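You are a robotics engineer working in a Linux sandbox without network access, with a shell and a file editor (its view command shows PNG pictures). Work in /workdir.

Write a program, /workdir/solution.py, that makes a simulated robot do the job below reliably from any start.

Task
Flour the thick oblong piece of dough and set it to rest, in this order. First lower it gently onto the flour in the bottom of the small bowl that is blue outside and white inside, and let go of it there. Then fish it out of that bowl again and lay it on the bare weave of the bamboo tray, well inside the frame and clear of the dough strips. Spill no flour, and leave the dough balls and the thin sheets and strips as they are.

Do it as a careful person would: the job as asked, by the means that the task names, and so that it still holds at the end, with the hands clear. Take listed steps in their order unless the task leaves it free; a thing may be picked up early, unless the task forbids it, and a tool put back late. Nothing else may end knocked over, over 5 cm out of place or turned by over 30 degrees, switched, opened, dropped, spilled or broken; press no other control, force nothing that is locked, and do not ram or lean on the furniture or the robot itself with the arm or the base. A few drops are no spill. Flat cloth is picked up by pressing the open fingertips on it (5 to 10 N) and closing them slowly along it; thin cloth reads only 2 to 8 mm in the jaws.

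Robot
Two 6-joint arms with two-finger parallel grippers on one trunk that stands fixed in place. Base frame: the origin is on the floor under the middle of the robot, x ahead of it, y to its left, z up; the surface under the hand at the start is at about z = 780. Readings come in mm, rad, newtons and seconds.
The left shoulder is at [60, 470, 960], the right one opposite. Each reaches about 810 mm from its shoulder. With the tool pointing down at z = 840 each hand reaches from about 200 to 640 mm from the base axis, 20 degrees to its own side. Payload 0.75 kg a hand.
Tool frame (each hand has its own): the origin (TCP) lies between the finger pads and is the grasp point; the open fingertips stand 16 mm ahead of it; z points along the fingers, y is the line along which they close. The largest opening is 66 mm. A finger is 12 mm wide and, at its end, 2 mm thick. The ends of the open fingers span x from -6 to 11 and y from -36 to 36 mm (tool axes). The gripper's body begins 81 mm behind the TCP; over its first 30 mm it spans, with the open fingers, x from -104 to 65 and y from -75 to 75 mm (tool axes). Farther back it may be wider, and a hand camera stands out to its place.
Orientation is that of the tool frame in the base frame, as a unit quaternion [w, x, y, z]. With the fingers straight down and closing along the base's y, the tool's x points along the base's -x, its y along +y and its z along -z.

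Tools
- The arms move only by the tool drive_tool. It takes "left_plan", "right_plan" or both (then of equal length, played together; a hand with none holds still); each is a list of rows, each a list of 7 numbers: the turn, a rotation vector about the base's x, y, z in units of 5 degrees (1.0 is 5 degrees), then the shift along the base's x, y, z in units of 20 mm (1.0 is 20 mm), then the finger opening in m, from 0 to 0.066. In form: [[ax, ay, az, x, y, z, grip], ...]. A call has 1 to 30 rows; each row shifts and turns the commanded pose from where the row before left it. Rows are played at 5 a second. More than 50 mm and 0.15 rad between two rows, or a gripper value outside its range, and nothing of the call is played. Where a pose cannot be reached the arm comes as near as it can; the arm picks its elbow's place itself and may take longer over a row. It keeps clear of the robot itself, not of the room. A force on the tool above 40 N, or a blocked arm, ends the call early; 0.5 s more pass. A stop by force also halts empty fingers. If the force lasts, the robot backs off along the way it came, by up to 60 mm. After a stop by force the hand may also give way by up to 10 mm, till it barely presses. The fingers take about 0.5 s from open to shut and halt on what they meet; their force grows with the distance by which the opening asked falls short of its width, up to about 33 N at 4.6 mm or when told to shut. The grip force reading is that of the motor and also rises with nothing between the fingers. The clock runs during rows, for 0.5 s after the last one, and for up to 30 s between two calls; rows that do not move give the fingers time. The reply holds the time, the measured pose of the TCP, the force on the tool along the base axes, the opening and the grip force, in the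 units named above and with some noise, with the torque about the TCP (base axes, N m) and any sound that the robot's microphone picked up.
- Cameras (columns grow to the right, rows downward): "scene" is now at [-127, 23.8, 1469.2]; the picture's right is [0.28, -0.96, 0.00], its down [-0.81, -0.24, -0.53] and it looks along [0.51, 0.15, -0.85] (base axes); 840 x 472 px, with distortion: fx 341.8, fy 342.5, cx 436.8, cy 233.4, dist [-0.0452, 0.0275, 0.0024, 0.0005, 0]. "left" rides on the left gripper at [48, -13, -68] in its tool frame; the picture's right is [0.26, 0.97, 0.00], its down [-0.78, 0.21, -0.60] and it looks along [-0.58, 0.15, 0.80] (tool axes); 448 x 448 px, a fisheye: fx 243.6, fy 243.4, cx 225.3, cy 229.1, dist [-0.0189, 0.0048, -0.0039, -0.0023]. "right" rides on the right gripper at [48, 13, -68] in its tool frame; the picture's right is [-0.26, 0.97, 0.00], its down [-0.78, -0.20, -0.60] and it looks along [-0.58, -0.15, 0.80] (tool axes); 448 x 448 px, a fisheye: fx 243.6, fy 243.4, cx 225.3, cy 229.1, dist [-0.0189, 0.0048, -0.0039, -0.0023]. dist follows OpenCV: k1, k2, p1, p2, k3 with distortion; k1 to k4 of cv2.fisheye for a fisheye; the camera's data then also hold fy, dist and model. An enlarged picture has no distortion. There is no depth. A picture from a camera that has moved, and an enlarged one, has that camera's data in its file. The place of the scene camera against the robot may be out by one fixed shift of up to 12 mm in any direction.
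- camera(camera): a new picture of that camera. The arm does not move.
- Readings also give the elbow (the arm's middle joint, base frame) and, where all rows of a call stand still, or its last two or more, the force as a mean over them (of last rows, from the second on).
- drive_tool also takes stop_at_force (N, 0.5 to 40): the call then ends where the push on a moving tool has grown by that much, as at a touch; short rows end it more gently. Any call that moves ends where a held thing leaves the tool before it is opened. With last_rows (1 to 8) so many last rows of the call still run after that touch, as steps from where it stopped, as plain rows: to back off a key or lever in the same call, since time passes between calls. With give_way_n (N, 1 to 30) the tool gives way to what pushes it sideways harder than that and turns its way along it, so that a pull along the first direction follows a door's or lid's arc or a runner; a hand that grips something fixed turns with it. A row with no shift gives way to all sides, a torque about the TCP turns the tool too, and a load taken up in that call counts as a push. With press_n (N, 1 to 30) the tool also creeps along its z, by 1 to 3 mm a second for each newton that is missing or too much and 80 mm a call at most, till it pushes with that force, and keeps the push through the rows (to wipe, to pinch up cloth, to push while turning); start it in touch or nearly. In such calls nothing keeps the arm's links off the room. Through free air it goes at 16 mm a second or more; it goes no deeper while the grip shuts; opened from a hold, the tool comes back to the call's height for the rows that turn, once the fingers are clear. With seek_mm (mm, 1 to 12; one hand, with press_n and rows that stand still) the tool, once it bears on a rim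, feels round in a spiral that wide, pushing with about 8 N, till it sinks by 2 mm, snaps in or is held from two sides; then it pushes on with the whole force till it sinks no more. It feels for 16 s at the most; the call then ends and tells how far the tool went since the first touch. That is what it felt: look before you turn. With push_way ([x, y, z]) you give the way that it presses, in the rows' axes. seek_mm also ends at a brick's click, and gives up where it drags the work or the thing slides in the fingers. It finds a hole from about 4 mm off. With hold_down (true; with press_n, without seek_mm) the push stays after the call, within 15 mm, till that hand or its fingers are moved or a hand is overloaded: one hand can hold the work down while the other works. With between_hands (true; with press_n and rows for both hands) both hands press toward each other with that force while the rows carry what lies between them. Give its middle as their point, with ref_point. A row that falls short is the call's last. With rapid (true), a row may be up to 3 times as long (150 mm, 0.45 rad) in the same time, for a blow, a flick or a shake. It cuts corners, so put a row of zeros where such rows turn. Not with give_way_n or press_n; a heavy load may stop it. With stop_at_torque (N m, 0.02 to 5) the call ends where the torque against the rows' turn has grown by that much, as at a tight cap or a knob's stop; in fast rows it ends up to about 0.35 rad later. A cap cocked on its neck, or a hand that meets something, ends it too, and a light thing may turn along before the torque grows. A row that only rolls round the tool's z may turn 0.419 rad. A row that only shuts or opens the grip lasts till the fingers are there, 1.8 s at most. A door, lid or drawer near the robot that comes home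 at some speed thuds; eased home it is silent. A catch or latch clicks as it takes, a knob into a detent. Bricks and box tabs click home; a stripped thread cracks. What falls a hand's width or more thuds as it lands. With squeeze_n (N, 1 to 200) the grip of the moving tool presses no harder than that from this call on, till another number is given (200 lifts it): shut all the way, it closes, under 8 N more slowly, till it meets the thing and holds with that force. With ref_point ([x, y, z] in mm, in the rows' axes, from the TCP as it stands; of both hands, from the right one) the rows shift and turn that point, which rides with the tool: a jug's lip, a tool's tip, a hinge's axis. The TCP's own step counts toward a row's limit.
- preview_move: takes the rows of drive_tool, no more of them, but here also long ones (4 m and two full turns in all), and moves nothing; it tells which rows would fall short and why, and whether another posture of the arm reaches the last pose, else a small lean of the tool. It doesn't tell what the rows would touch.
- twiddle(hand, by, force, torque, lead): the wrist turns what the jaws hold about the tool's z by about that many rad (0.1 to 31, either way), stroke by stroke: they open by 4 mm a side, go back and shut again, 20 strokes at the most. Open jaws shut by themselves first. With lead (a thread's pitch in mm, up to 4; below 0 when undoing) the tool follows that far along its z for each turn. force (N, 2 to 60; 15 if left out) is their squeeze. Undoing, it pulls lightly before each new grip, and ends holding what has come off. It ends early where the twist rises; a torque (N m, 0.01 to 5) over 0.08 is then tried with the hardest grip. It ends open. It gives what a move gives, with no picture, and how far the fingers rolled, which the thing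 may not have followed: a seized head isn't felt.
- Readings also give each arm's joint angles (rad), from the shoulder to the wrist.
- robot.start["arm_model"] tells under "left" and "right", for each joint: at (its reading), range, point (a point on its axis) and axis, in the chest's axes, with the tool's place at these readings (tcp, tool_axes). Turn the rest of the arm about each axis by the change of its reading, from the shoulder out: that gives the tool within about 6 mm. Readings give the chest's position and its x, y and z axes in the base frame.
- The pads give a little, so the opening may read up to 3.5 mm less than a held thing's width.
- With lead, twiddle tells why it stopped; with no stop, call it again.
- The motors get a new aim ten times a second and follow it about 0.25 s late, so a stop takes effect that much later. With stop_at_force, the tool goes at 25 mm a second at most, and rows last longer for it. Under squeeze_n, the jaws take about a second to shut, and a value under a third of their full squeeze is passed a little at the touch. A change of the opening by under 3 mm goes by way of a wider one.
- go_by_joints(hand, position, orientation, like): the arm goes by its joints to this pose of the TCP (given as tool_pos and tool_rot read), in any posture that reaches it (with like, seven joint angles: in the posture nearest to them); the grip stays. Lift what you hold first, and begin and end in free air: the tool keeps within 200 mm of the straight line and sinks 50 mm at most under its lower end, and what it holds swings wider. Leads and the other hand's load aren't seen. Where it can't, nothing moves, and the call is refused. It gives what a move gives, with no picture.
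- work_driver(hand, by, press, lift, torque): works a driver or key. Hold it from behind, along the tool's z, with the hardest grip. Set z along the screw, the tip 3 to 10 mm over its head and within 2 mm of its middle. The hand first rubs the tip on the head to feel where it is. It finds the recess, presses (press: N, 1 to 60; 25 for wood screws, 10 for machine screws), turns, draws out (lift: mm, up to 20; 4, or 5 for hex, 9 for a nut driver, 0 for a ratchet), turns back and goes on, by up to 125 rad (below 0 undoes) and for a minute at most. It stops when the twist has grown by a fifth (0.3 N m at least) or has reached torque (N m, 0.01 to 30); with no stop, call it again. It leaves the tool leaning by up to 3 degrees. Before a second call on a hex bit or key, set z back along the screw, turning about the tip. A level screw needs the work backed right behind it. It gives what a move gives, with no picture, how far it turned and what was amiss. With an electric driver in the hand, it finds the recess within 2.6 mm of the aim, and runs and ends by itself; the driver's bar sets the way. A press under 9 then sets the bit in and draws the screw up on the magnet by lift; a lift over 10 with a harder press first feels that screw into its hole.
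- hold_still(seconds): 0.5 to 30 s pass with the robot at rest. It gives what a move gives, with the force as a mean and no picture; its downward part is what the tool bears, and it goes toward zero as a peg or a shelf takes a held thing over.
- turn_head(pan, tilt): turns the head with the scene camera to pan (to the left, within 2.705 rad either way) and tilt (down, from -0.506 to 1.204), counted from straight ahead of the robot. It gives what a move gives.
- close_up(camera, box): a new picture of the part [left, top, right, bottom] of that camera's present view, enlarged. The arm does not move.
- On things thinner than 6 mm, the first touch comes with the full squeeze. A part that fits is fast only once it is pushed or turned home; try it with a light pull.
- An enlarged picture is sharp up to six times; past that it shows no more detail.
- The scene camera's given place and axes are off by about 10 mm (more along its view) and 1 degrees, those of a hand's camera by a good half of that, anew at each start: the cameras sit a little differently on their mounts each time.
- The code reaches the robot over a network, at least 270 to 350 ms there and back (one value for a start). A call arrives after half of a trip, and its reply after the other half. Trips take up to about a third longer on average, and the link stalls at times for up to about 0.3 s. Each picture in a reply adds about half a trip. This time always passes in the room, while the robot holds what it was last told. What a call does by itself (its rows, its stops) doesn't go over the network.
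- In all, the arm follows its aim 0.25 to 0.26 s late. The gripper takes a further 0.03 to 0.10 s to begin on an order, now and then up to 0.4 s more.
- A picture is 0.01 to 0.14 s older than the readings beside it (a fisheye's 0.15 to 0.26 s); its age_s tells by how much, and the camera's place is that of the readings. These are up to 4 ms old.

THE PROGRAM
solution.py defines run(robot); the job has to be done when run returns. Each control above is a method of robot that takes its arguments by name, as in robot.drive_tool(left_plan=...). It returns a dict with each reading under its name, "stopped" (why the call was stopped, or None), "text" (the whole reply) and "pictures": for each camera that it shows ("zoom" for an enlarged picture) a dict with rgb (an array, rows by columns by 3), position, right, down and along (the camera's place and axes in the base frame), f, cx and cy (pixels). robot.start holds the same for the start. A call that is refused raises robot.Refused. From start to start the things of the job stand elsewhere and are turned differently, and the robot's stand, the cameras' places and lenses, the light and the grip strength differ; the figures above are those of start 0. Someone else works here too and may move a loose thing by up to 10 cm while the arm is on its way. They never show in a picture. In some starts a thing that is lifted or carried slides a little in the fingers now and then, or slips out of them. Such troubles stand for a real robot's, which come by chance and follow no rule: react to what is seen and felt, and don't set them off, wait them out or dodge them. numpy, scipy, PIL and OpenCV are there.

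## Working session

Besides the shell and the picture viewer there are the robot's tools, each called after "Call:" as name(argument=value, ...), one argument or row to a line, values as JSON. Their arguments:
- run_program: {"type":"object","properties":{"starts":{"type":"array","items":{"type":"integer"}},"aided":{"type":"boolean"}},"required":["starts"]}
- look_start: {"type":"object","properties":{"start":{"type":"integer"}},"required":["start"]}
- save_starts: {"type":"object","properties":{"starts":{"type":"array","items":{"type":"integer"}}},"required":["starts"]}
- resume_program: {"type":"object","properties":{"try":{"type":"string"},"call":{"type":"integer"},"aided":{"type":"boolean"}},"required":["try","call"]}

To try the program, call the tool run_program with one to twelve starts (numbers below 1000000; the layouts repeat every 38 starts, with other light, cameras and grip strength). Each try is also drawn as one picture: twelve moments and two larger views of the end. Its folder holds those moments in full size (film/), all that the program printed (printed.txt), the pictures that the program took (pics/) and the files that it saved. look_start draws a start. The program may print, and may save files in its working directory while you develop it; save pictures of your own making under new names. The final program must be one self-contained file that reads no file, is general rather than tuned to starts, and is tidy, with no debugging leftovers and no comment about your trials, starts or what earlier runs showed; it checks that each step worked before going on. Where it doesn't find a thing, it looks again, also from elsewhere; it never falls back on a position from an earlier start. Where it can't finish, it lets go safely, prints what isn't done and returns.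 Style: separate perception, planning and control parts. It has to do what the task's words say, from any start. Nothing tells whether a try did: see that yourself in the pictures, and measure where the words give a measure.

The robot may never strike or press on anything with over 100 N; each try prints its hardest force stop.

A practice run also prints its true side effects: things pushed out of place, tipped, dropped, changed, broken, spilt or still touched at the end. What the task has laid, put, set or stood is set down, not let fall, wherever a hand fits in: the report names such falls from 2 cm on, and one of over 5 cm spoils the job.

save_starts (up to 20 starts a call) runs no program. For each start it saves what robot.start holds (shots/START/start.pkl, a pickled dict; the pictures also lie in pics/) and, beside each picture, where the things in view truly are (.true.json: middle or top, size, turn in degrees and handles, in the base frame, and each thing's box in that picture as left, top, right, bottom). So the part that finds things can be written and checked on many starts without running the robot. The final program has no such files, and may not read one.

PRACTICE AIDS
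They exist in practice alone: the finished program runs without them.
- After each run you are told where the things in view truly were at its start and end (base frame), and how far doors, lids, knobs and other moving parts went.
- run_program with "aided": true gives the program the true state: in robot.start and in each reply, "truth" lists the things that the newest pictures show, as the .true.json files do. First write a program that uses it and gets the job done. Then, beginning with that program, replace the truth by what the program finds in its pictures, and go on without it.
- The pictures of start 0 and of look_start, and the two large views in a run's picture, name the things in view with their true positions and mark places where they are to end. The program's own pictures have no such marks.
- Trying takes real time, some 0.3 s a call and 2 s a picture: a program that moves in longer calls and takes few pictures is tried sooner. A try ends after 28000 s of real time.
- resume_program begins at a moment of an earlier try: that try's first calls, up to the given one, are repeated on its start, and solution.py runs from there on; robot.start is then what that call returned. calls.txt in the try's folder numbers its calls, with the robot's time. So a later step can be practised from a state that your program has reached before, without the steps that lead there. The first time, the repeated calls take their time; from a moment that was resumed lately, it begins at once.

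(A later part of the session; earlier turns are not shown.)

Call:
run_program(
  starts=[1178,1179,1183,1160,1189,1190,1191,1192,1193,1194,1195,1196],
)

```text
start 1178: the program ran to its end; ended at 259 s after 145 calls; force stops 0; side effects: none; picture: runs/188_start1178/film.png
truly, at the start (base frame, mm): flattened dough piece middle [427.0, -165.0, 784.0]; cereal bowl middle [283.0, 183.0, 814.0], turned -112.0 degrees; bamboo tray middle [730.0, 472.0, 796.0], turned -90.0 degrees; floury dough bowl middle [608.0, 108.0, 827.0], turned -90.0 degrees; dough lump middle [616.0, 124.0, 827.0]; purple spatula middle [522.0, -246.0, 784.0], turned -151.0 degrees
truly, at the end (base frame, mm): flattened dough piece middle [658.0, 494.0, 797.0]; cereal bowl middle [283.0, 183.0, 814.0], turned -112.0 degrees; bamboo tray middle [730.0, 472.0, 796.0], turned -90.0 degrees; pasta machine crank middle [503.0, -445.0, 871.0], turned to -0.0 degrees (shut 0.0, open 360.0); left fine noodle roller middle [561.0, -585.0, 887.0], turned to 0.0 degrees (shut 0.0, open 360.0); right wide noodle roller middle [562.0, -567.0, 887.0], turned to 0.0 degrees (shut 0.0, open 360.0); right fine noodle roller middle [560.0, -602.0, 887.0], turned to 0.0 degrees (shut 0.0, open 360.0); left wide noodle roller middle [563.0, -550.0, 887.0], turned to 0.0 degrees (shut 0.0, open 360.0); plain roller middle [566.0, -498.0, 880.0], turned to -0.0 degrees (shut 0.0, open 360.0); thickness dial middle [668.0, -486.0, 880.0], turned to 45.0 degrees (shut 0.0, open 270.0)
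truly, parts that move: pasta machine crank turns from 0 (shut) to 360 (open) degrees: -0 at the start, -0 to -0 on the way, -0 at the end; right wide noodle roller turns from 0 (shut) to 360 (open) degrees: 0 at the start, 0 to 0 on the way, 0 at the end; right fine noodle roller turns from 0 (shut) to 360 (open) degrees: 0 at the start, 0 to 0 on the way, 0 at the end; plain roller turns from 0 (shut) to 360 (open) degrees: -0 at the start, -0 to -0 on the way, -0 at the end; thickness dial turns from 0 (shut) to 270 (open) degrees: 45 at the start, 45 to 45 on the way, 45 at the end; left wide noodle roller turns from 0 (shut) to 360 (open) degrees: 0 at the start, 0 to 0 on the way, 0 at the end; left fine noodle roller turns from 0 (shut) to 360 (open) degrees: 0 at the start, 0 to 0 on the way, 0 at the end
Done: the floured dough rests on the tray's bare weave.

start 1179: the program ran to its end; ended at 212 s after 112 calls; force stops 0; side effects: none; picture: runs/188_start1179/film.png
truly, at the start (base frame, mm): flattened dough piece middle [427.0, -215.0, 784.0]; cereal bowl middle [280.0, 116.0, 814.0], turned -58.0 degrees; bamboo tray middle [742.0, 454.0, 796.0], turned 89.0 degrees; floury dough bowl middle [608.0, 58.0, 827.0], turned -90.0 degrees; dough lump middle [616.0, 74.0, 827.0]
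truly, at the end (base frame, mm): flattened dough piece middle [630.0, 380.0, 797.0]; cereal bowl middle [280.0, 116.0, 814.0], turned -58.0 degrees; bamboo tray middle [742.0, 454.0, 796.0], turned 89.0 degrees; pasta machine crank middle [503.0, -495.0, 871.0], turned to -0.0 degrees (shut 0.0, open 360.0); left wide noodle roller middle [563.0, -600.0, 887.0], turned to 0.0 degrees (shut 0.0, open 360.0); right wide noodle roller middle [562.0, -617.0, 887.0], turned to 0.0 degrees (shut 0.0, open 360.0); plain roller middle [566.0, -548.0, 880.0], turned to -0.0 degrees (shut 0.0, open 360.0); left fine noodle roller middle [561.0, -635.0, 887.0], turned to 0.0 degrees (shut 0.0, open 360.0); right fine noodle roller middle [560.0, -652.0, 887.0], turned to 0.0 degrees (shut 0.0, open 360.0); rested dough strip middle [606.0, 559.0, 791.0], its own corners [[681.0, 544.0, 790.0], [681.0, 570.0, 790.0], [532.0, 573.0, 790.0], [532.0, 547.0, 790.0]], 100% lying open; thickness dial middle [668.0, -536.0, 880.0], turned to 45.0 degrees (shut 0.0, open 270.0); rested dough strip middle [609.0, 483.0, 791.0], its own corners [[688.0, 466.0, 790.0], [688.0, 493.0, 791.0], [531.0, 499.0, 791.0], [530.0, 472.0, 791.0]], 100% lying open; rested dough strip middle [618.0, 597.0, 791.0], its own corners [[700.0, 577.0, 791.0], [701.0, 606.0, 791.0], [536.0, 615.0, 790.0], [535.0, 586.0, 791.0]], 100% lying open; rested dough strip middle [621.0, 520.0, 791.0], its own corners [[709.0, 504.0, 790.0], [709.0, 535.0, 791.0], [532.0, 536.0, 791.0], [533.0, 505.0, 791.0]], 100% lying open
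truly, parts that move: pasta machine crank turns from 0 (shut) to 360 (open) degrees: -0 at the start, -0 to -0 on the way, -0 at the end; right wide noodle roller turns from 0 (shut) to 360 (open) degrees: 0 at the start, 0 to 0 on the way, 0 at the end; right fine noodle roller turns from 0 (shut) to 360 (open) degrees: 0 at the start, 0 to 0 on the way, 0 at the end; thickness dial turns from 0 (shut) to 270 (open) degrees: 45 at the start, 45 to 45 on the way, 45 at the end; left wide noodle roller turns from 0 (shut) to 360 (open) degrees: 0 at the start, 0 to 0 on the way, 0 at the end; plain roller turns from 0 (shut) to 360 (open) degrees: -0 at the start, -0 to -0 on the way, -0 at the end; left fine noodle roller turns from 0 (shut) to 360 (open) degrees: 0 at the start, 0 to 0 on the way, 0 at the end
Done: the floured dough rests on the tray's bare weave.

start 1183: the program ran to its end; ended at 220 s after 118 calls; force stops 0; side effects: none; picture: runs/188_start1183/film.png
truly, at the start (base frame, mm): flattened dough piece middle [477.0, -215.0, 784.0]; cereal bowl middle [325.0, -41.0, 814.0], turned -148.0 degrees; bamboo tray middle [775.0, 445.0, 796.0], turned 93.0 degrees; purple spatula middle [572.0, -296.0, 784.0], turned -151.0 degrees; floury dough bowl middle [658.0, 58.0, 827.0], turned -90.0 degrees; dough lump middle [666.0, 74.0, 827.0]
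truly, at the end (base frame, mm): flattened dough piece middle [683.0, 354.0, 797.0]; cereal bowl middle [325.0, -41.0, 814.0], turned -148.0 degrees; bamboo tray middle [775.0, 445.0, 796.0], turned 93.0 degrees; pasta machine crank middle [553.0, -495.0, 871.0], turned to -0.0 degrees (shut 0.0, open 360.0); left wide noodle roller middle [613.0, -599.0, 887.0], turned to 0.0 degrees (shut 0.0, open 360.0); right wide noodle roller middle [612.0, -616.0, 887.0], turned to 0.0 degrees (shut 0.0, open 360.0); plain roller middle [616.0, -548.0, 880.0], turned to -0.0 degrees (shut 0.0, open 360.0); left fine noodle roller middle [611.0, -635.0, 887.0], turned to 0.0 degrees (shut 0.0, open 360.0); right fine noodle roller middle [610.0, -652.0, 887.0], turned to 0.0 degrees (shut 0.0, open 360.0); rested dough strip middle [632.0, 540.0, 791.0], its own corners [[707.0, 530.0, 791.0], [705.0, 556.0, 790.0], [557.0, 549.0, 790.0], [559.0, 523.0, 790.0]], 100% lying open; rested dough strip middle [641.0, 578.0, 791.0], its own corners [[724.0, 565.0, 791.0], [723.0, 594.0, 791.0], [557.0, 591.0, 790.0], [558.0, 562.0, 791.0]], 100% lying open
truly, parts that move: pasta machine crank turns from 0 (shut) to 360 (open) degrees: -0 at the start, -0 to -0 on the way, -0 at the end; left wide noodle roller turns from 0 (shut) to 360 (open) degrees: 0 at the start, 0 to 0 on the way, 0 at the end; right wide noodle roller turns from 0 (shut) to 360 (open) degrees: 0 at the start, 0 to 0 on the way, 0 at the end; plain roller turns from 0 (shut) to 360 (open) degrees: -0 at the start, -0 to -0 on the way, -0 at the end; left fine noodle roller turns from 0 (shut) to 360 (open) degrees: 0 at the start, 0 to 0 on the way, 0 at the end; right fine noodle roller turns from 0 (shut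) to 360 (open) degrees: 0 at the start, 0 to 0 on the way, 0 at the end; thickness dial turns from 0 (shut) to 270 (open) degrees: 45 at the start, 45 to 45 on the way, 45 at the end
Done: the floured dough rests on the tray's bare weave.

start 1160: the program ran to its end; ended at 230 s after 122 calls; force stops 0; side effects: none; picture: runs/188_start1160/film.png
truly, at the start (base frame, mm): flattened dough piece middle [427.0, -215.0, 784.0]; cereal bowl middle [301.0, 7.0, 814.0], turned -88.0 degrees; bamboo tray middle [745.0, 433.0, 796.0], turned 95.0 degrees; dough lump middle [616.0, 74.0, 827.0]; floury dough bowl middle [608.0, 58.0, 827.0], turned -90.0 degrees; rested dough strip middle [610.0, 448.0, 791.0], its own corners [[690.0, 439.0, 790.0], [688.0, 466.0, 791.0], [530.0, 456.0, 791.0], [532.0, 430.0, 791.0]], 100% lying open
truly, at the end (base frame, mm): flattened dough piece middle [652.0, 347.0, 799.0]; cereal bowl middle [301.0, 7.0, 814.0], turned -88.0 degrees; bamboo tray middle [745.0, 433.0, 796.0], turned 95.0 degrees; pasta machine crank middle [503.0, -495.0, 871.0], turned to -0.0 degrees (shut 0.0, open 360.0); left wide noodle roller middle [563.0, -600.0, 887.0], turned to 0.0 degrees (shut 0.0, open 360.0); right wide noodle roller middle [562.0, -617.0, 887.0], turned to 0.0 degrees (shut 0.0, open 360.0); plain roller middle [566.0, -548.0, 880.0], turned to -0.0 degrees (shut 0.0, open 360.0); left fine noodle roller middle [561.0, -635.0, 887.0], turned to 0.0 degrees (shut 0.0, open 360.0); right fine noodle roller middle [560.0, -652.0, 887.0], turned to 0.0 degrees (shut 0.0, open 360.0); thickness dial middle [668.0, -536.0, 880.0], turned to 45.0 degrees (shut 0.0, open 270.0); rested dough strip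 middle [599.0, 524.0, 791.0], its own corners [[675.0, 516.0, 790.0], [672.0, 542.0, 790.0], [524.0, 530.0, 790.0], [527.0, 505.0, 790.0]], 100% lying open; rested dough strip middle [607.0, 562.0, 791.0], its own corners [[691.0, 551.0, 791.0], [689.0, 580.0, 791.0], [524.0, 573.0, 790.0], [525.0, 544.0, 791.0]], 100% lying open; rested dough strip middle [618.0, 487.0, 791.0], its own corners [[707.0, 480.0, 790.0], [704.0, 511.0, 791.0], [528.0, 493.0, 791.0], [532.0, 462.0, 791.0]], 100% lying open; rested dough strip middle [610.0, 448.0, 791.0], its own corners [[690.0, 439.0, 790.0], [688.0, 466.0, 791.0], [530.0, 456.0, 791.0], [532.0, 430.0, 791.0]], 100% lying open
truly, parts that move: pasta machine crank turns from 0 (shut) to 360 (open) degrees: -0 at the start, -0 to -0 on the way, -0 at the end; left wide noodle roller turns from 0 (shut) to 360 (open) degrees: 0 at the start, 0 to 0 on the way, 0 at the end; right wide noodle roller turns from 0 (shut) to 360 (open) degrees: 0 at the start, 0 to 0 on the way, 0 at the end; plain roller turns from 0 (shut) to 360 (open) degrees: -0 at the start, -0 to -0 on the way, -0 at the end; thickness dial turns from 0 (shut) to 270 (open) degrees: 45 at the start, 45 to 45 on the way, 45 at the end; right fine noodle roller turns from 0 (shut) to 360 (open) degrees: 0 at the start, 0 to 0 on the way, 0 at the end; left fine noodle roller turns from 0 (shut) to 360 (open) degrees: 0 at the start, 0 to 0 on the way, 0 at the end
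Done: the floured dough rests on the tray's bare weave.

start 1189: the program ran to its end; ended at 250 s after 143 calls; force stops 0; side effects: none; picture: runs/188_start1189/film.png
truly, at the start (base frame, mm): flattened dough piece middle [427.0, -265.0, 784.0]; cereal bowl middle [324.0, 48.0, 814.0], turned -136.0 degrees; bamboo tray middle [743.0, 414.0, 796.0], turned 89.0 degrees; dough lump middle [616.0, 24.0, 827.0]; floury dough bowl middle [608.0, 8.0, 827.0], turned -90.0 degrees; rested dough strip middle [610.0, 443.0, 791.0], its own corners [[689.0, 426.0, 790.0], [689.0, 453.0, 791.0], [532.0, 460.0, 791.0], [531.0, 433.0, 791.0]], 100% lying open; rested dough strip middle [622.0, 481.0, 791.0], its own corners [[711.0, 465.0, 790.0], [710.0, 495.0, 791.0], [533.0, 496.0, 791.0], [534.0, 465.0, 791.0]], 100% lying open
truly, at the end (base frame, mm): flattened dough piece middle [647.0, 337.0, 799.0]; cereal bowl middle [324.0, 48.0, 814.0], turned -136.0 degrees; bamboo tray middle [743.0, 414.0, 796.0], turned 89.0 degrees; pasta machine crank middle [503.0, -545.0, 871.0], turned to -0.0 degrees (shut 0.0, open 360.0); plain roller middle [566.0, -598.0, 880.0], turned to -0.0 degrees (shut 0.0, open 360.0); left wide noodle roller middle [563.0, -650.0, 887.0], turned to 0.0 degrees (shut 0.0, open 360.0); right wide noodle roller middle [562.0, -667.0, 887.0], turned to 0.0 degrees (shut 0.0, open 360.0); left fine noodle roller middle [561.0, -685.0, 887.0], turned to 0.0 degrees (shut 0.0, open 360.0); right fine noodle roller middle [560.0, -702.0, 887.0], turned to 0.0 degrees (shut 0.0, open 360.0); thickness dial middle [668.0, -586.0, 880.0], turned to 45.0 degrees (shut 0.0, open 270.0); rested dough strip middle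 [608.0, 519.0, 791.0], its own corners [[682.0, 504.0, 790.0], [682.0, 530.0, 790.0], [533.0, 534.0, 790.0], [533.0, 508.0, 790.0]], 100% lying open; purple spatula middle [522.0, -346.0, 784.0], turned -151.0 degrees; rested dough strip middle [620.0, 557.0, 791.0], its own corners [[702.0, 537.0, 791.0], [703.0, 566.0, 791.0], [537.0, 576.0, 790.0], [536.0, 547.0, 791.0]], 100% lying open; rested dough strip middle [622.0, 481.0, 791.0], its own corners [[711.0, 465.0, 790.0], [710.0, 495.0, 791.0], [533.0, 496.0, 791.0], [534.0, 465.0, 791.0]], 100% lying open; rested dough strip middle [610.0, 443.0, 791.0], its own corners [[689.0, 426.0, 790.0], [689.0, 453.0, 791.0], [532.0, 460.0, 791.0], [531.0, 433.0, 791.0]], 100% lying open
truly, parts that move: pasta machine crank turns from 0 (shut) to 360 (open) degrees: -0 at the start, -0 to -0 on the way, -0 at the end; plain roller turns from 0 (shut) to 360 (open) degrees: -0 at the start, -0 to -0 on the way, -0 at the end; left wide noodle roller turns from 0 (shut) to 360 (open) degrees: 0 at the start, 0 to 0 on the way, 0 at the end; right wide noodle roller turns from 0 (shut) to 360 (open) degrees: 0 at the start, 0 to 0 on the way, 0 at the end; left fine noodle roller turns from 0 (shut) to 360 (open) degrees: 0 at the start, 0 to 0 on the way, 0 at the end; right fine noodle roller turns from 0 (shut) to 360 (open) degrees: 0 at the start, 0 to 0 on the way, 0 at the end; thickness dial turns from 0 (shut) to 270 (open) degrees: 45 at the start, 45 to 45 on the way, 45 at the end
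Looking again, since the right hand has lost the dough.
Done: the floured dough rests on the tray's bare weave.

start 1190: the program ran to its end; ended at 214 s after 114 calls; force stops 0; side effects: none; picture: runs/188_start1190/film.png
truly, at the start (base frame, mm): flattened dough piece middle [477.0, -215.0, 784.0]; cereal bowl middle [365.0, 30.0, 814.0], turned -132.0 degrees; bamboo tray middle [740.0, 459.0, 796.0], turned 95.0 degrees
truly, at the end (base frame, mm): flattened dough piece middle [648.0, 365.0, 797.0]; cereal bowl middle [365.0, 30.0, 814.0], turned -132.0 degrees; bamboo tray middle [740.0, 459.0, 796.0], turned 95.0 degrees; pasta machine crank middle [553.0, -495.0, 871.0], turned to -0.0 degrees (shut 0.0, open 360.0); left wide noodle roller middle [613.0, -600.0, 887.0], turned to 0.0 degrees (shut 0.0, open 360.0); right wide noodle roller middle [612.0, -617.0, 887.0], turned to 0.0 degrees (shut 0.0, open 360.0); left fine noodle roller middle [611.0, -635.0, 887.0], turned to 0.0 degrees (shut 0.0, open 360.0); plain roller middle [616.0, -548.0, 880.0], turned to -0.0 degrees (shut 0.0, open 360.0); right fine noodle roller middle [610.0, -652.0, 887.0], turned to 0.0 degrees (shut 0.0, open 360.0); rested dough strip middle [594.0, 549.0, 791.0], its own corners [[670.0, 542.0, 790.0], [667.0, 568.0, 790.0], [519.0, 556.0, 790.0], [521.0, 530.0, 790.0]], 100% lying open; rested dough strip middle [602.0, 588.0, 791.0], its own corners [[686.0, 577.0, 791.0], [684.0, 606.0, 791.0], [518.0, 598.0, 790.0], [520.0, 569.0, 791.0]], 100% lying open; rested dough strip middle [612.0, 512.0, 791.0], its own corners [[702.0, 506.0, 790.0], [699.0, 536.0, 791.0], [523.0, 518.0, 791.0], [526.0, 488.0, 791.0]], 100% lying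 open; rested dough strip middle [605.0, 474.0, 791.0], its own corners [[685.0, 465.0, 790.0], [683.0, 492.0, 791.0], [525.0, 482.0, 791.0], [527.0, 455.0, 791.0]], 100% lying open
truly, parts that move: pasta machine crank turns from 0 (shut) to 360 (open) degrees: -0 at the start, -0 to -0 on the way, -0 at the end; right wide noodle roller turns from 0 (shut) to 360 (open) degrees: 0 at the start, 0 to 0 on the way, 0 at the end; plain roller turns from 0 (shut) to 360 (open) degrees: -0 at the start, -0 to -0 on the way, -0 at the end; right fine noodle roller turns from 0 (shut) to 360 (open) degrees: 0 at the start, 0 to 0 on the way, 0 at the end; left wide noodle roller turns from 0 (shut) to 360 (open) degrees: 0 at the start, 0 to 0 on the way, 0 at the end; thickness dial turns from 0 (shut) to 270 (open) degrees: 45 at the start, 45 to 45 on the way, 45 at the end; left fine noodle roller turns from 0 (shut) to 360 (open) degrees: 0 at the start, 0 to 0 on the way, 0 at the end
Done: the floured dough rests on the tray's bare weave.

start 1191: the program ran to its end; ended at 215 s after 118 calls; force stops 0; side effects: none; picture: runs/188_start1191/film.png
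truly, at the start (base frame, mm): flattened dough piece middle [477.0, -265.0, 784.0]; cereal bowl middle [412.0, -47.0, 814.0], turned 131.0 degrees; bamboo tray middle [780.0, 373.0, 796.0], turned -90.0 degrees; purple spatula middle [572.0, -346.0, 784.0], turned -151.0 degrees; floury dough bowl middle [658.0, 8.0, 827.0], turned -90.0 degrees; dough lump middle [666.0, 24.0, 827.0]
truly, at the end (base frame, mm): flattened dough piece middle [705.0, 456.0, 798.0]; cereal bowl middle [412.0, -47.0, 814.0], turned 131.0 degrees; bamboo tray middle [780.0, 373.0, 796.0], turned -90.0 degrees; pasta machine crank middle [553.0, -545.0, 871.0], turned to -0.0 degrees (shut 0.0, open 360.0); plain roller middle [616.0, -598.0, 880.0], turned to -0.0 degrees (shut 0.0, open 360.0); left wide noodle roller middle [613.0, -649.0, 887.0], turned to 0.0 degrees (shut 0.0, open 360.0); right wide noodle roller middle [612.0, -666.0, 887.0], turned to 0.0 degrees (shut 0.0, open 360.0); left fine noodle roller middle [611.0, -685.0, 887.0], turned to 0.0 degrees (shut 0.0, open 360.0); right fine noodle roller middle [610.0, -702.0, 887.0], turned to 0.0 degrees (shut 0.0, open 360.0)
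truly, parts that move: pasta machine crank turns from 0 (shut) to 360 (open) degrees: -0 at the start, -0 to -0 on the way, -0 at the end; plain roller turns from 0 (shut) to 360 (open) degrees: -0 at the start, -0 to -0 on the way, -0 at the end; right wide noodle roller turns from 0 (shut) to 360 (open) degrees: 0 at the start, 0 to 0 on the way, 0 at the end; left wide noodle roller turns from 0 (shut) to 360 (open) degrees: 0 at the start, 0 to 0 on the way, 0 at the end; left fine noodle roller turns from 0 (shut) to 360 (open) degrees: 0 at the start, 0 to 0 on the way, 0 at the end; right fine noodle roller turns from 0 (shut) to 360 (open) degrees: 0 at the start, 0 to 0 on the way, 0 at the end; thickness dial turns from 0 (shut) to 270 (open) degrees: 45 at the start, 45 to 45 on the way, 45 at the end; kitchen scale tare button slides from 0 (shut) to 2 (open) mm: -0 at the start, -0 to -0 on the way, -0 at the end
Done: the floured dough rests on the tray's bare weave.

start 1192: the program ran to its end; ended at 267 s after 148 calls; force stops 0; side effects: none; picture: runs/188_start1192/film.png
truly, at the start (base frame, mm): flattened dough piece middle [427.0, -265.0, 784.0]; cereal bowl middle [361.0, -108.0, 814.0], turned 54.0 degrees; bamboo tray middle [730.0, 372.0, 796.0], turned -90.0 degrees; dough lump middle [616.0, 24.0, 827.0]; floury dough bowl middle [608.0, 8.0, 827.0], turned -90.0 degrees; purple spatula middle [522.0, -346.0, 784.0], turned -151.0 degrees
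truly, at the end (base frame, mm): flattened dough piece middle [662.0, 418.0, 798.0]; cereal bowl middle [361.0, -108.0, 814.0], turned 54.0 degrees; bamboo tray middle [730.0, 372.0, 796.0], turned -90.0 degrees; pasta machine crank middle [503.0, -545.0, 871.0], turned to -0.0 degrees (shut 0.0, open 360.0); plain roller middle [566.0, -598.0, 880.0], turned to -0.0 degrees (shut 0.0, open 360.0); left wide noodle roller middle [563.0, -650.0, 887.0], turned to 0.0 degrees (shut 0.0, open 360.0); right wide noodle roller middle [562.0, -667.0, 887.0], turned to 0.0 degrees (shut 0.0, open 360.0); left fine noodle roller middle [561.0, -685.0, 887.0], turned to 0.0 degrees (shut 0.0, open 360.0); right fine noodle roller middle [560.0, -702.0, 887.0], turned to 0.0 degrees (shut 0.0, open 360.0); thickness dial middle [668.0, -586.0, 880.0], turned to 45.0 degrees (shut 0.0, open 270.0); purple spatula middle [522.0, -346.0, 784.0], turned -151.0 degrees
truly, parts that move: pasta machine crank turns from 0 (shut) to 360 (open) degrees: -0 at the start, -0 to -0 on the way, -0 at the end; plain roller turns from 0 (shut) to 360 (open) degrees: -0 at the start, -0 to -0 on the way, -0 at the end; right wide noodle roller turns from 0 (shut) to 360 (open) degrees: 0 at the start, 0 to 0 on the way, 0 at the end; right fine noodle roller turns from 0 (shut) to 360 (open) degrees: 0 at the start, 0 to 0 on the way, 0 at the end; thickness dial turns from 0 (shut) to 270 (open) degrees: 45 at the start, 45 to 45 on the way, 45 at the end; left wide noodle roller turns from 0 (shut) to 360 (open) degrees: 0 at the start, 0 to 0 on the way, 0 at the end; left fine noodle roller turns from 0 (shut) to 360 (open) degrees: 0 at the start, 0 to 0 on the way, 0 at the end
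Done: the floured dough rests on the tray's bare weave.

start 1193: the program ran to its end; ended at 212 s after 116 calls; force stops 0; side effects: none; picture: runs/188_start1193/film.png
truly, at the start (base frame, mm): flattened dough piece middle [477.0, -215.0, 784.0]; cereal bowl middle [392.0, -64.0, 814.0], turned 149.0 degrees; bamboo tray middle [783.0, 412.0, 796.0], turned -89.0 degrees; floury dough bowl middle [658.0, 58.0, 827.0], turned -90.0 degrees; dough lump middle [666.0, 74.0, 827.0]
truly, at the end (base frame, mm): flattened dough piece middle [680.0, 471.0, 797.0]; cereal bowl middle [392.0, -64.0, 814.0], turned 149.0 degrees; bamboo tray middle [783.0, 412.0, 796.0], turned -89.0 degrees; pasta machine crank middle [553.0, -495.0, 871.0], turned to -0.0 degrees (shut 0.0, open 360.0); left wide noodle roller middle [613.0, -599.0, 887.0], turned to 0.0 degrees (shut 0.0, open 360.0); right wide noodle roller middle [612.0, -616.0, 887.0], turned to 0.0 degrees (shut 0.0, open 360.0); plain roller middle [616.0, -548.0, 880.0], turned to -0.0 degrees (shut 0.0, open 360.0); left fine noodle roller middle [611.0, -635.0, 887.0], turned to 0.0 degrees (shut 0.0, open 360.0); right fine noodle roller middle [610.0, -652.0, 887.0], turned to 0.0 degrees (shut 0.0, open 360.0)
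truly, parts that move: pasta machine crank turns from 0 (shut) to 360 (open) degrees: -0 at the start, -0 to -0 on the way, -0 at the end; left wide noodle roller turns from 0 (shut) to 360 (open) degrees: 0 at the start, 0 to 0 on the way, 0 at the end; right wide noodle roller turns from 0 (shut) to 360 (open) degrees: 0 at the start, 0 to 0 on the way, 0 at the end; plain roller turns from 0 (shut) to 360 (open) degrees: -0 at the start, -0 to -0 on the way, -0 at the end; left fine noodle roller turns from 0 (shut) to 360 (open) degrees: 0 at the start, 0 to 0 on the way, 0 at the end; right fine noodle roller turns from 0 (shut) to 360 (open) degrees: 0 at the start, 0 to 0 on the way, 0 at the end; thickness dial turns from 0 (shut) to 270 (open) degrees: 45 at the start, 45 to 45 on the way, 45 at the end
Done: the floured dough rests on the tray's bare weave.

start 1194: the program ran to its end; ended at 211 s after 112 calls; force stops 0; side effects: none; picture: runs/188_start1194/film.png
truly, at the start (base frame, mm): flattened dough piece middle [427.0, -215.0, 784.0]; cereal bowl middle [323.0, -62.0, 814.0], turned 36.0 degrees; bamboo tray middle [730.0, 422.0, 796.0], turned -90.0 degrees; dough lump middle [616.0, 74.0, 827.0]; floury dough bowl middle [608.0, 58.0, 827.0], turned -90.0 degrees; purple spatula middle [522.0, -296.0, 784.0], turned -151.0 degrees
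truly, at the end (base frame, mm): flattened dough piece middle [663.0, 463.0, 797.0]; cereal bowl middle [323.0, -62.0, 814.0], turned 36.0 degrees; bamboo tray middle [730.0, 422.0, 796.0], turned -90.0 degrees; pasta machine crank middle [503.0, -495.0, 871.0], turned to -0.0 degrees (shut 0.0, open 360.0); left wide noodle roller middle [563.0, -600.0, 887.0], turned to 0.0 degrees (shut 0.0, open 360.0); right wide noodle roller middle [562.0, -617.0, 887.0], turned to 0.0 degrees (shut 0.0, open 360.0); plain roller middle [566.0, -548.0, 880.0], turned to -0.0 degrees (shut 0.0, open 360.0); left fine noodle roller middle [561.0, -635.0, 887.0], turned to 0.0 degrees (shut 0.0, open 360.0); right fine noodle roller middle [560.0, -652.0, 887.0], turned to 0.0 degrees (shut 0.0, open 360.0); thickness dial middle [668.0, -536.0, 880.0], turned to 45.0 degrees (shut 0.0, open 270.0)
truly, parts that move: pasta machine crank turns from 0 (shut) to 360 (open) degrees: -0 at the start, -0 to -0 on the way, -0 at the end; left wide noodle roller turns from 0 (shut) to 360 (open) degrees: 0 at the start, 0 to 0 on the way, 0 at the end; right wide noodle roller turns from 0 (shut) to 360 (open) degrees: 0 at the start, 0 to 0 on the way, 0 at the end; plain roller turns from 0 (shut) to 360 (open) degrees: -0 at the start, -0 to -0 on the way, -0 at the end; right fine noodle roller turns from 0 (shut) to 360 (open) degrees: 0 at the start, 0 to 0 on the way, 0 at the end; thickness dial turns from 0 (shut) to 270 (open) degrees: 45 at the start, 45 to 45 on the way, 45 at the end; left fine noodle roller turns from 0 (shut) to 360 (open) degrees: 0 at the start, 0 to 0 on the way, 0 at the end
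Done: the floured dough rests on the tray's bare weave.

start 1195: the program ran to its end; ended at 211 s after 113 calls; force stops 0; side effects: none; picture: runs/188_start1195/film.png
truly, at the start (base frame, mm): flattened dough piece middle [477.0, -215.0, 784.0]; cereal bowl middle [345.0, 71.0, 814.0], turned 139.0 degrees; bamboo tray middle [780.0, 422.0, 796.0], turned -90.0 degrees; floury dough bowl middle [658.0, 58.0, 827.0], turned -90.0 degrees; dough lump middle [666.0, 74.0, 827.0]; purple spatula middle [572.0, -296.0, 784.0], turned -151.0 degrees
truly, at the end (base frame, mm): flattened dough piece middle [687.0, 468.0, 797.0]; cereal bowl middle [345.0, 71.0, 814.0], turned 139.0 degrees; bamboo tray middle [780.0, 422.0, 796.0], turned -90.0 degrees; pasta machine crank middle [553.0, -495.0, 871.0], turned to -0.0 degrees (shut 0.0, open 360.0); left wide noodle roller middle [613.0, -600.0, 887.0], turned to 0.0 degrees (shut 0.0, open 360.0); right wide noodle roller middle [612.0, -617.0, 887.0], turned to 0.0 degrees (shut 0.0, open 360.0); left fine noodle roller middle [611.0, -635.0, 887.0], turned to 0.0 degrees (shut 0.0, open 360.0); plain roller middle [616.0, -548.0, 880.0], turned to -0.0 degrees (shut 0.0, open 360.0); right fine noodle roller middle [610.0, -652.0, 887.0], turned to 0.0 degrees (shut 0.0, open 360.0)
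truly, parts that move: pasta machine crank turns from 0 (shut) to 360 (open) degrees: -0 at the start, -0 to -0 on the way, -0 at the end; right wide noodle roller turns from 0 (shut) to 360 (open) degrees: 0 at the start, 0 to 0 on the way, 0 at the end; plain roller turns from 0 (shut) to 360 (open) degrees: -0 at the start, -0 to -0 on the way, -0 at the end; right fine noodle roller turns from 0 (shut) to 360 (open) degrees: 0 at the start, 0 to 0 on the way, 0 at the end; left wide noodle roller turns from 0 (shut) to 360 (open) degrees: 0 at the start, 0 to 0 on the way, 0 at the end; thickness dial turns from 0 (shut) to 270 (open) degrees: 45 at the start, 45 to 45 on the way, 45 at the end; left fine noodle roller turns from 0 (shut) to 360 (open) degrees: 0 at the start, 0 to 0 on the way, 0 at the end
Done: the floured dough rests on the tray's bare weave.

start 1196: the program ran to its end; ended at 231 s after 122 calls; force stops 0; side effects: none; picture: runs/188_start1196/film.png
truly, at the start (base frame, mm): flattened dough piece middle [427.0, -215.0, 784.0]; cereal bowl middle [284.0, 14.0, 814.0], turned -42.0 degrees; bamboo tray middle [730.0, 423.0, 796.0], turned -90.0 degrees; dough lump middle [616.0, 74.0, 827.0]; floury dough bowl middle [608.0, 58.0, 827.0], turned -90.0 degrees; purple spatula middle [522.0, -296.0, 784.0], turned -151.0 degrees
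truly, at the end (base frame, mm): flattened dough piece middle [666.0, 461.0, 796.0]; cereal bowl middle [284.0, 14.0, 814.0], turned -42.0 degrees; bamboo tray middle [730.0, 423.0, 796.0], turned -90.0 degrees; pasta machine crank middle [503.0, -495.0, 871.0], turned to -0.0 degrees (shut 0.0, open 360.0); left wide noodle roller middle [563.0, -599.0, 887.0], turned to 0.0 degrees (shut 0.0, open 360.0); right wide noodle roller middle [562.0, -616.0, 887.0], turned to 0.0 degrees (shut 0.0, open 360.0); plain roller middle [566.0, -548.0, 880.0], turned to -0.0 degrees (shut 0.0, open 360.0); left fine noodle roller middle [561.0, -635.0, 887.0], turned to 0.0 degrees (shut 0.0, open 360.0); right fine noodle roller middle [560.0, -652.0, 887.0], turned to 0.0 degrees (shut 0.0, open 360.0); thickness dial middle [668.0, -536.0, 880.0], turned to 45.0 degrees (shut 0.0, open 270.0)
truly, parts that move: pasta machine crank turns from 0 (shut) to 360 (open) degrees: -0 at the start, -0 to -0 on the way, -0 at the end; left wide noodle roller turns from 0 (shut) to 360 (open) degrees: 0 at the start, 0 to 0 on the way, 0 at the end; right wide noodle roller turns from 0 (shut) to 360 (open) degrees: 0 at the start, 0 to 0 on the way, 0 at the end; plain roller turns from 0 (shut) to 360 (open) degrees: -0 at the start, -0 to -0 on the way, -0 at the end; left fine noodle roller turns from 0 (shut) to 360 (open) degrees: 0 at the start, 0 to 0 on the way, 0 at the end; right fine noodle roller turns from 0 (shut) to 360 (open) degrees: 0 at the start, 0 to 0 on the way, 0 at the end; thickness dial turns from 0 (shut) to 270 (open) degrees: 45 at the start, 45 to 45 on the way, 45 at the end
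Done: the floured dough rests on the tray's bare weave.
```

```bash
cd /workdir; cmp solution.py /tmp/final_188.py && echo same; ls runs/188_start1189; cat runs/188_start1189/printed.txt; cat runs/188_start1189/calls.txt | cut -c1-220; ls runs/188_start1189/pics | grep png
```

```text
same
calls.txt
film
film.png
pics
printed.txt
solution.py
Looking again, since the right hand has lost the dough.
Done: the floured dough rests on the tray's bare weave.
1 2.5 s drive_tool
2 6.0 s drive_tool
3 7.4 s turn_head
4 7.8 s camera
5 8.3 s close_up
6 14.0 s drive_tool
7 14.3 s camera
8 17.3 s drive_tool
9 17.6 s camera
10 22.8 s drive_tool
11 23.1 s camera
12 27.0 s drive_tool
13 27.3 s camera
14 38.0 s drive_tool
15 39.0 s drive_tool
16 43.1 s drive_tool
17 43.5 s close_up
18 48.6 s drive_tool
19 48.9 s camera
20 51.0 s drive_tool
21 51.3 s camera
22 53.4 s drive_tool
23 53.8 s camera
24 55.4 s drive_tool
25 55.7 s camera
26 58.2 s drive_tool
27 58.5 s camera
28 60.6 s drive_tool
29 61.6 s drive_tool
30 62.6 s drive_tool
31 63.7 s drive_tool
32 64.7 s drive_tool
33 65.8 s drive_tool
34 66.8 s drive_tool
35 67.8 s drive_tool
36 71.7 s drive_tool
37 72.9 s drive_tool
38 74.1 s drive_tool
39 75.4 s hold_still
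40 77.1 s drive_tool
41 78.4 s hold_still
42 80.5 s drive_tool
43 81.8 s hold_still
44 83.4 s drive_tool
45 84.8 s hold_still
46 86.5 s drive_tool
47 87.8 s hold_still
48 90.8 s drive_tool
49 92.9 s drive_tool
50 96.7 s drive_tool
51 97.0 s close_up
52 101.2 s drive_tool
53 101.5 s camera
54 103.5 s drive_tool
55 103.8 s camera
56 106.0 s drive_tool
57 106.4 s camera
58 108.2 s drive_tool
59 108.6 s camera
60 112.0 s drive_tool
61 113.4 s drive_tool
62 114.5 s drive_tool
63 115.5 s drive_tool
64 116.5 s drive_tool
65 117.6 s drive_tool
66 118.6 s drive_tool
67 119.6 s drive_tool
68 122.0 s drive_tool
69 123.2 s drive_tool
70 124.3 s drive_tool
71 125.3 s drive_tool
72 127.3 s drive_tool
73 129.2 s drive_tool
74 132.1 s drive_tool
75 135.6 s drive_tool
76 135.9 s camera
77 137.4 s drive_tool
78 137.7 s camera
79 139.3 s drive_tool
80 139.7 s camera
81 141.3 s drive_tool
82 143.2 s drive_tool
83 144.4 s drive_tool
84 145.6 s drive_tool
85 146.9 s drive_tool
86 147.9 s drive_tool
87 148.9 s drive_tool
88 151.5 s drive_tool
89 154.4 s drive_tool
90 155.8 s drive_tool
91 160.1 s drive_tool
92 160.4 s close_up
93 164.7 s drive_tool
94 165.1 s camera
95 168.4 s drive_tool
96 168.8 s camera
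97 173.0 s drive_tool
98 173.3 s camera
99 176.6 s drive_tool
100 176.9 s camera
101 183.6 s drive_tool
102 184.7 s drive_tool
103 188.1 s drive_tool
104 188.5 s close_up
105 192.6 s drive_tool
106 192.9 s camera
107 196.8 s drive_tool
108 197.2 s camera
109 197.7 s close_up
110 199.5 s drive_tool
111 199.9 s camera
112 200.4 s close_up
113 202.2 s drive_tool
114 204.0 s drive_tool
115 205.2 s drive_tool
116 206.5 s drive_tool
117 207.7 s drive_tool
118 208.9 s drive_tool
119 209.9 s drive_tool
120 211.0 s drive_tool
121 213.2 s drive_tool
122 214.7 s drive_tool
123 216.0 s drive_tool
124 217.7 s drive_tool
125 218.7 s drive_tool
126 219.8 s drive_tool
127 222.0 s drive_tool
128 223.5 s drive_tool
129 226.4 s drive_tool
130 229.5 s drive_tool
131 229.8 s close_up
132 231.8 s drive_tool
133 233.1 s drive_tool
134 234.3 s drive_tool
135 235.5 s drive_tool
136 236.8 s drive_tool
137 237.8 s drive_tool
138 238.8 s drive_tool
139 241.5 s drive_tool
140 244.4 s drive_tool
141 245.9 s drive_tool
142 248.9 s drive_tool
143 249.2 s close_up
000_left.png
000_right.png
000_scene.png
005_scene.png
006_zoom.png
009_right.png
011_right.png
014_right.png
016_right.png
022_zoom.png
025_right.png
027_right.png
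029_right.png
032_right.png
034_right.png
065_zoom.png
067_right.png
070_right.png
072_right.png
074_right.png
095_right.png
097_right.png
100_right.png
114_zoom.png
117_left.png
119_left.png
121_left.png
124_left.png
129_zoom.png
131_left.png
133_left.png
134_zoom.png
137_left.png
138_zoom.png
159_zoom.png
173_zoom.png
```

```bash
cd /workdir; wc -l src/*; cat src/i_job*
```

```text
  141 src/a_head.py
  196 src/b_cam.py
   98 src/c_bowl.py
  149 src/d_dough.py
   27 src/e_scene.py
  131 src/f_plan.py
  308 src/g_arm.py
  216 src/h_skills.py
  137 src/i_job.py
 1403 total


# ======================================================================
# The job
# ======================================================================

class Job:
    """Works in rounds: each clears the view, looks at the table and takes the job one stage on."""

    ROUNDS = 16

    def __init__(self, robot):
        link = Link(robot)
        self.arms = [Arm(link, side) for side in ("left", "right")]
        self.head = Head(link)
        self.floured = False
        self.troubles = 0            # rounds that ended in trouble
        self.misses = 0              # grips in a row that came up empty
        self.taken_from = None       # the site and the yaw of the newest pick
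        self.left_at = None          # where the dough was set down, unless it has been lifted since
        self.last_place = None       # where a hand last had it
        self.measured_bowl = None    # the bowl's place as a hand has just seen it

    def stand_back(self):
        """Puts a held dough back where it was taken and parks both arms."""
        for arm in self.arms:
            if arm.holding:
                site, yaw = self.taken_from
                arm.rise(CARRY_Z + 20)
                arm.move(at_height(site.place, CARRY_Z + 20), posture(arm, site, yaw)[0], 25.0)
                self.set_down(arm, site, yaw)
            elif min(arm.gap, arm.asked_gap) < 20:
                arm.let_go(max(arm.gap, BOWL_GAP))
            arm.park()

    def survey(self):
        picture = self.head.shoot()
        scene = Scene(self.head.view(picture))
        measured, self.measured_bowl = self.measured_bowl, None
        if scene.complete and measured is not None and np.linalg.norm(scene.bowl - measured) < 70:
            self.head.true_up(scene.view, at_height(scene.bowl, RIM_Z), at_height(measured, RIM_Z))
            scene = Scene(self.head.view(picture))
        if not scene.complete:
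            self.head.look_elsewhere()
            raise Trouble("the bowl and the tray are not both in sight")
        return scene

    def search_by_hand(self, scene):
        """The dough as a hand sees it, looking where the dough last was."""
        place, self.last_place = self.last_place, None
        if place is None:
            self.head.look_elsewhere()
            raise Trouble("the dough is not in sight")
        site = site_at(scene, place)
        arm = min(self.arms, key=lambda arm: (not arm.calibrated, lean_at(arm, site)))
        dough = hover(arm, site, outward_yaw(arm, site.place))
        arm.park()
        return dough

    def set_down(self, arm, site, yaw):
        self.left_at = set_down(arm, site, yaw)
        if site.in_bowl:
            self.measured_bowl = self.left_at.place
        arm.rise(CARRY_Z, 8.0)

    def pick(self, arm, site, yaw):
        self.taken_from = site, yaw
        try:
            pick(arm, site, yaw, self.misses, self.floured)
        except Lost:
            self.misses += 1
            raise
        self.misses, self.left_at = 0, None

    def transfer(self, arm, scene, source, yaw, goal):
        to_tray = goal.z == WEAVE_Z
        if to_tray:
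            goal = sight_weave(arm, scene, goal)
        try:
            self.pick(arm, source, yaw)
            yaw = yaw_for(sorted(self.arms, key=lambda other: other is not arm), goal)
            carry(arm, detour(scene, source.place, goal.place), goal, yaw)
            if to_tray and not lies_as_before(scene.view, self.head.view(self.head.shoot()), scene.weave):
                raise Trouble("the tray has been moved")
            self.set_down(arm, goal, yaw)
        finally:
            self.last_place = arm.tips[:2]

    def advance(self):
        """One round. True once the dough lies where it should."""
        self.stand_back()
        scene = self.survey()
        in_scene = scene.dough(np.array([arm.shoulder for arm in self.arms]), self.last_place)
        dough = in_scene or self.search_by_hand(scene)
        source, yaw = site_at(scene, middle_of(dough.outline)), plan_grasp(dough).yaw
        was_set_down = self.left_at is not None and self.left_at.z == source.z
        if was_set_down and source.in_bowl:
            self.floured, source = True, source._replace(crease=self.left_at.crease)
        if self.floured and was_set_down and in_scene and depth_inside(scene.weave, dough.outline).min() > 20:
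            return True
        goal = tray_site(self.arms, scene.weave) if self.floured else site_at(scene, scene.bowl)
        able = [arm for arm in self.arms if can_work_at(arm, source, yaw)]
        if not able:
            raise Trouble("the dough lies out of reach")
        arm = min(able, key=lambda arm: (not can_work_at(arm, goal), lean_at(arm, source, yaw)))
        if not arm.calibrated:
            self.measured_bowl = calibrate(arm, scene.bowl, RIM_Z + 10 * (self.troubles % 3))
        elif can_work_at(arm, goal):
            self.transfer(arm, scene, source, yaw, goal)
        else:
            self.transfer(arm, scene, source, yaw, relay_site(self.arms, scene, source.place))
        return False

    def give_up(self):
        for arm in self.arms:
            with suppress(Trouble):
                if arm.holding:
                    arm.ease_down(arm.tips[2] - 20, TABLE_Z)
                    arm.let_go(BOWL_GAP)
                arm.park()
        print("Not done: the dough is " + ("floured, but not" if self.floured else "neither floured nor")
              + " seen to rest well inside the tray.")

    def run(self):
        for _ in range(self.ROUNDS):
            try:
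                if self.advance():
                    print("Done: the floured dough rests on the tray's bare weave.")
                    return
            except Trouble as trouble:
                self.troubles += 1
                print(f"Looking again, since {trouble}.")
        self.give_up()


def run(robot):
    Job(robot).run()
```

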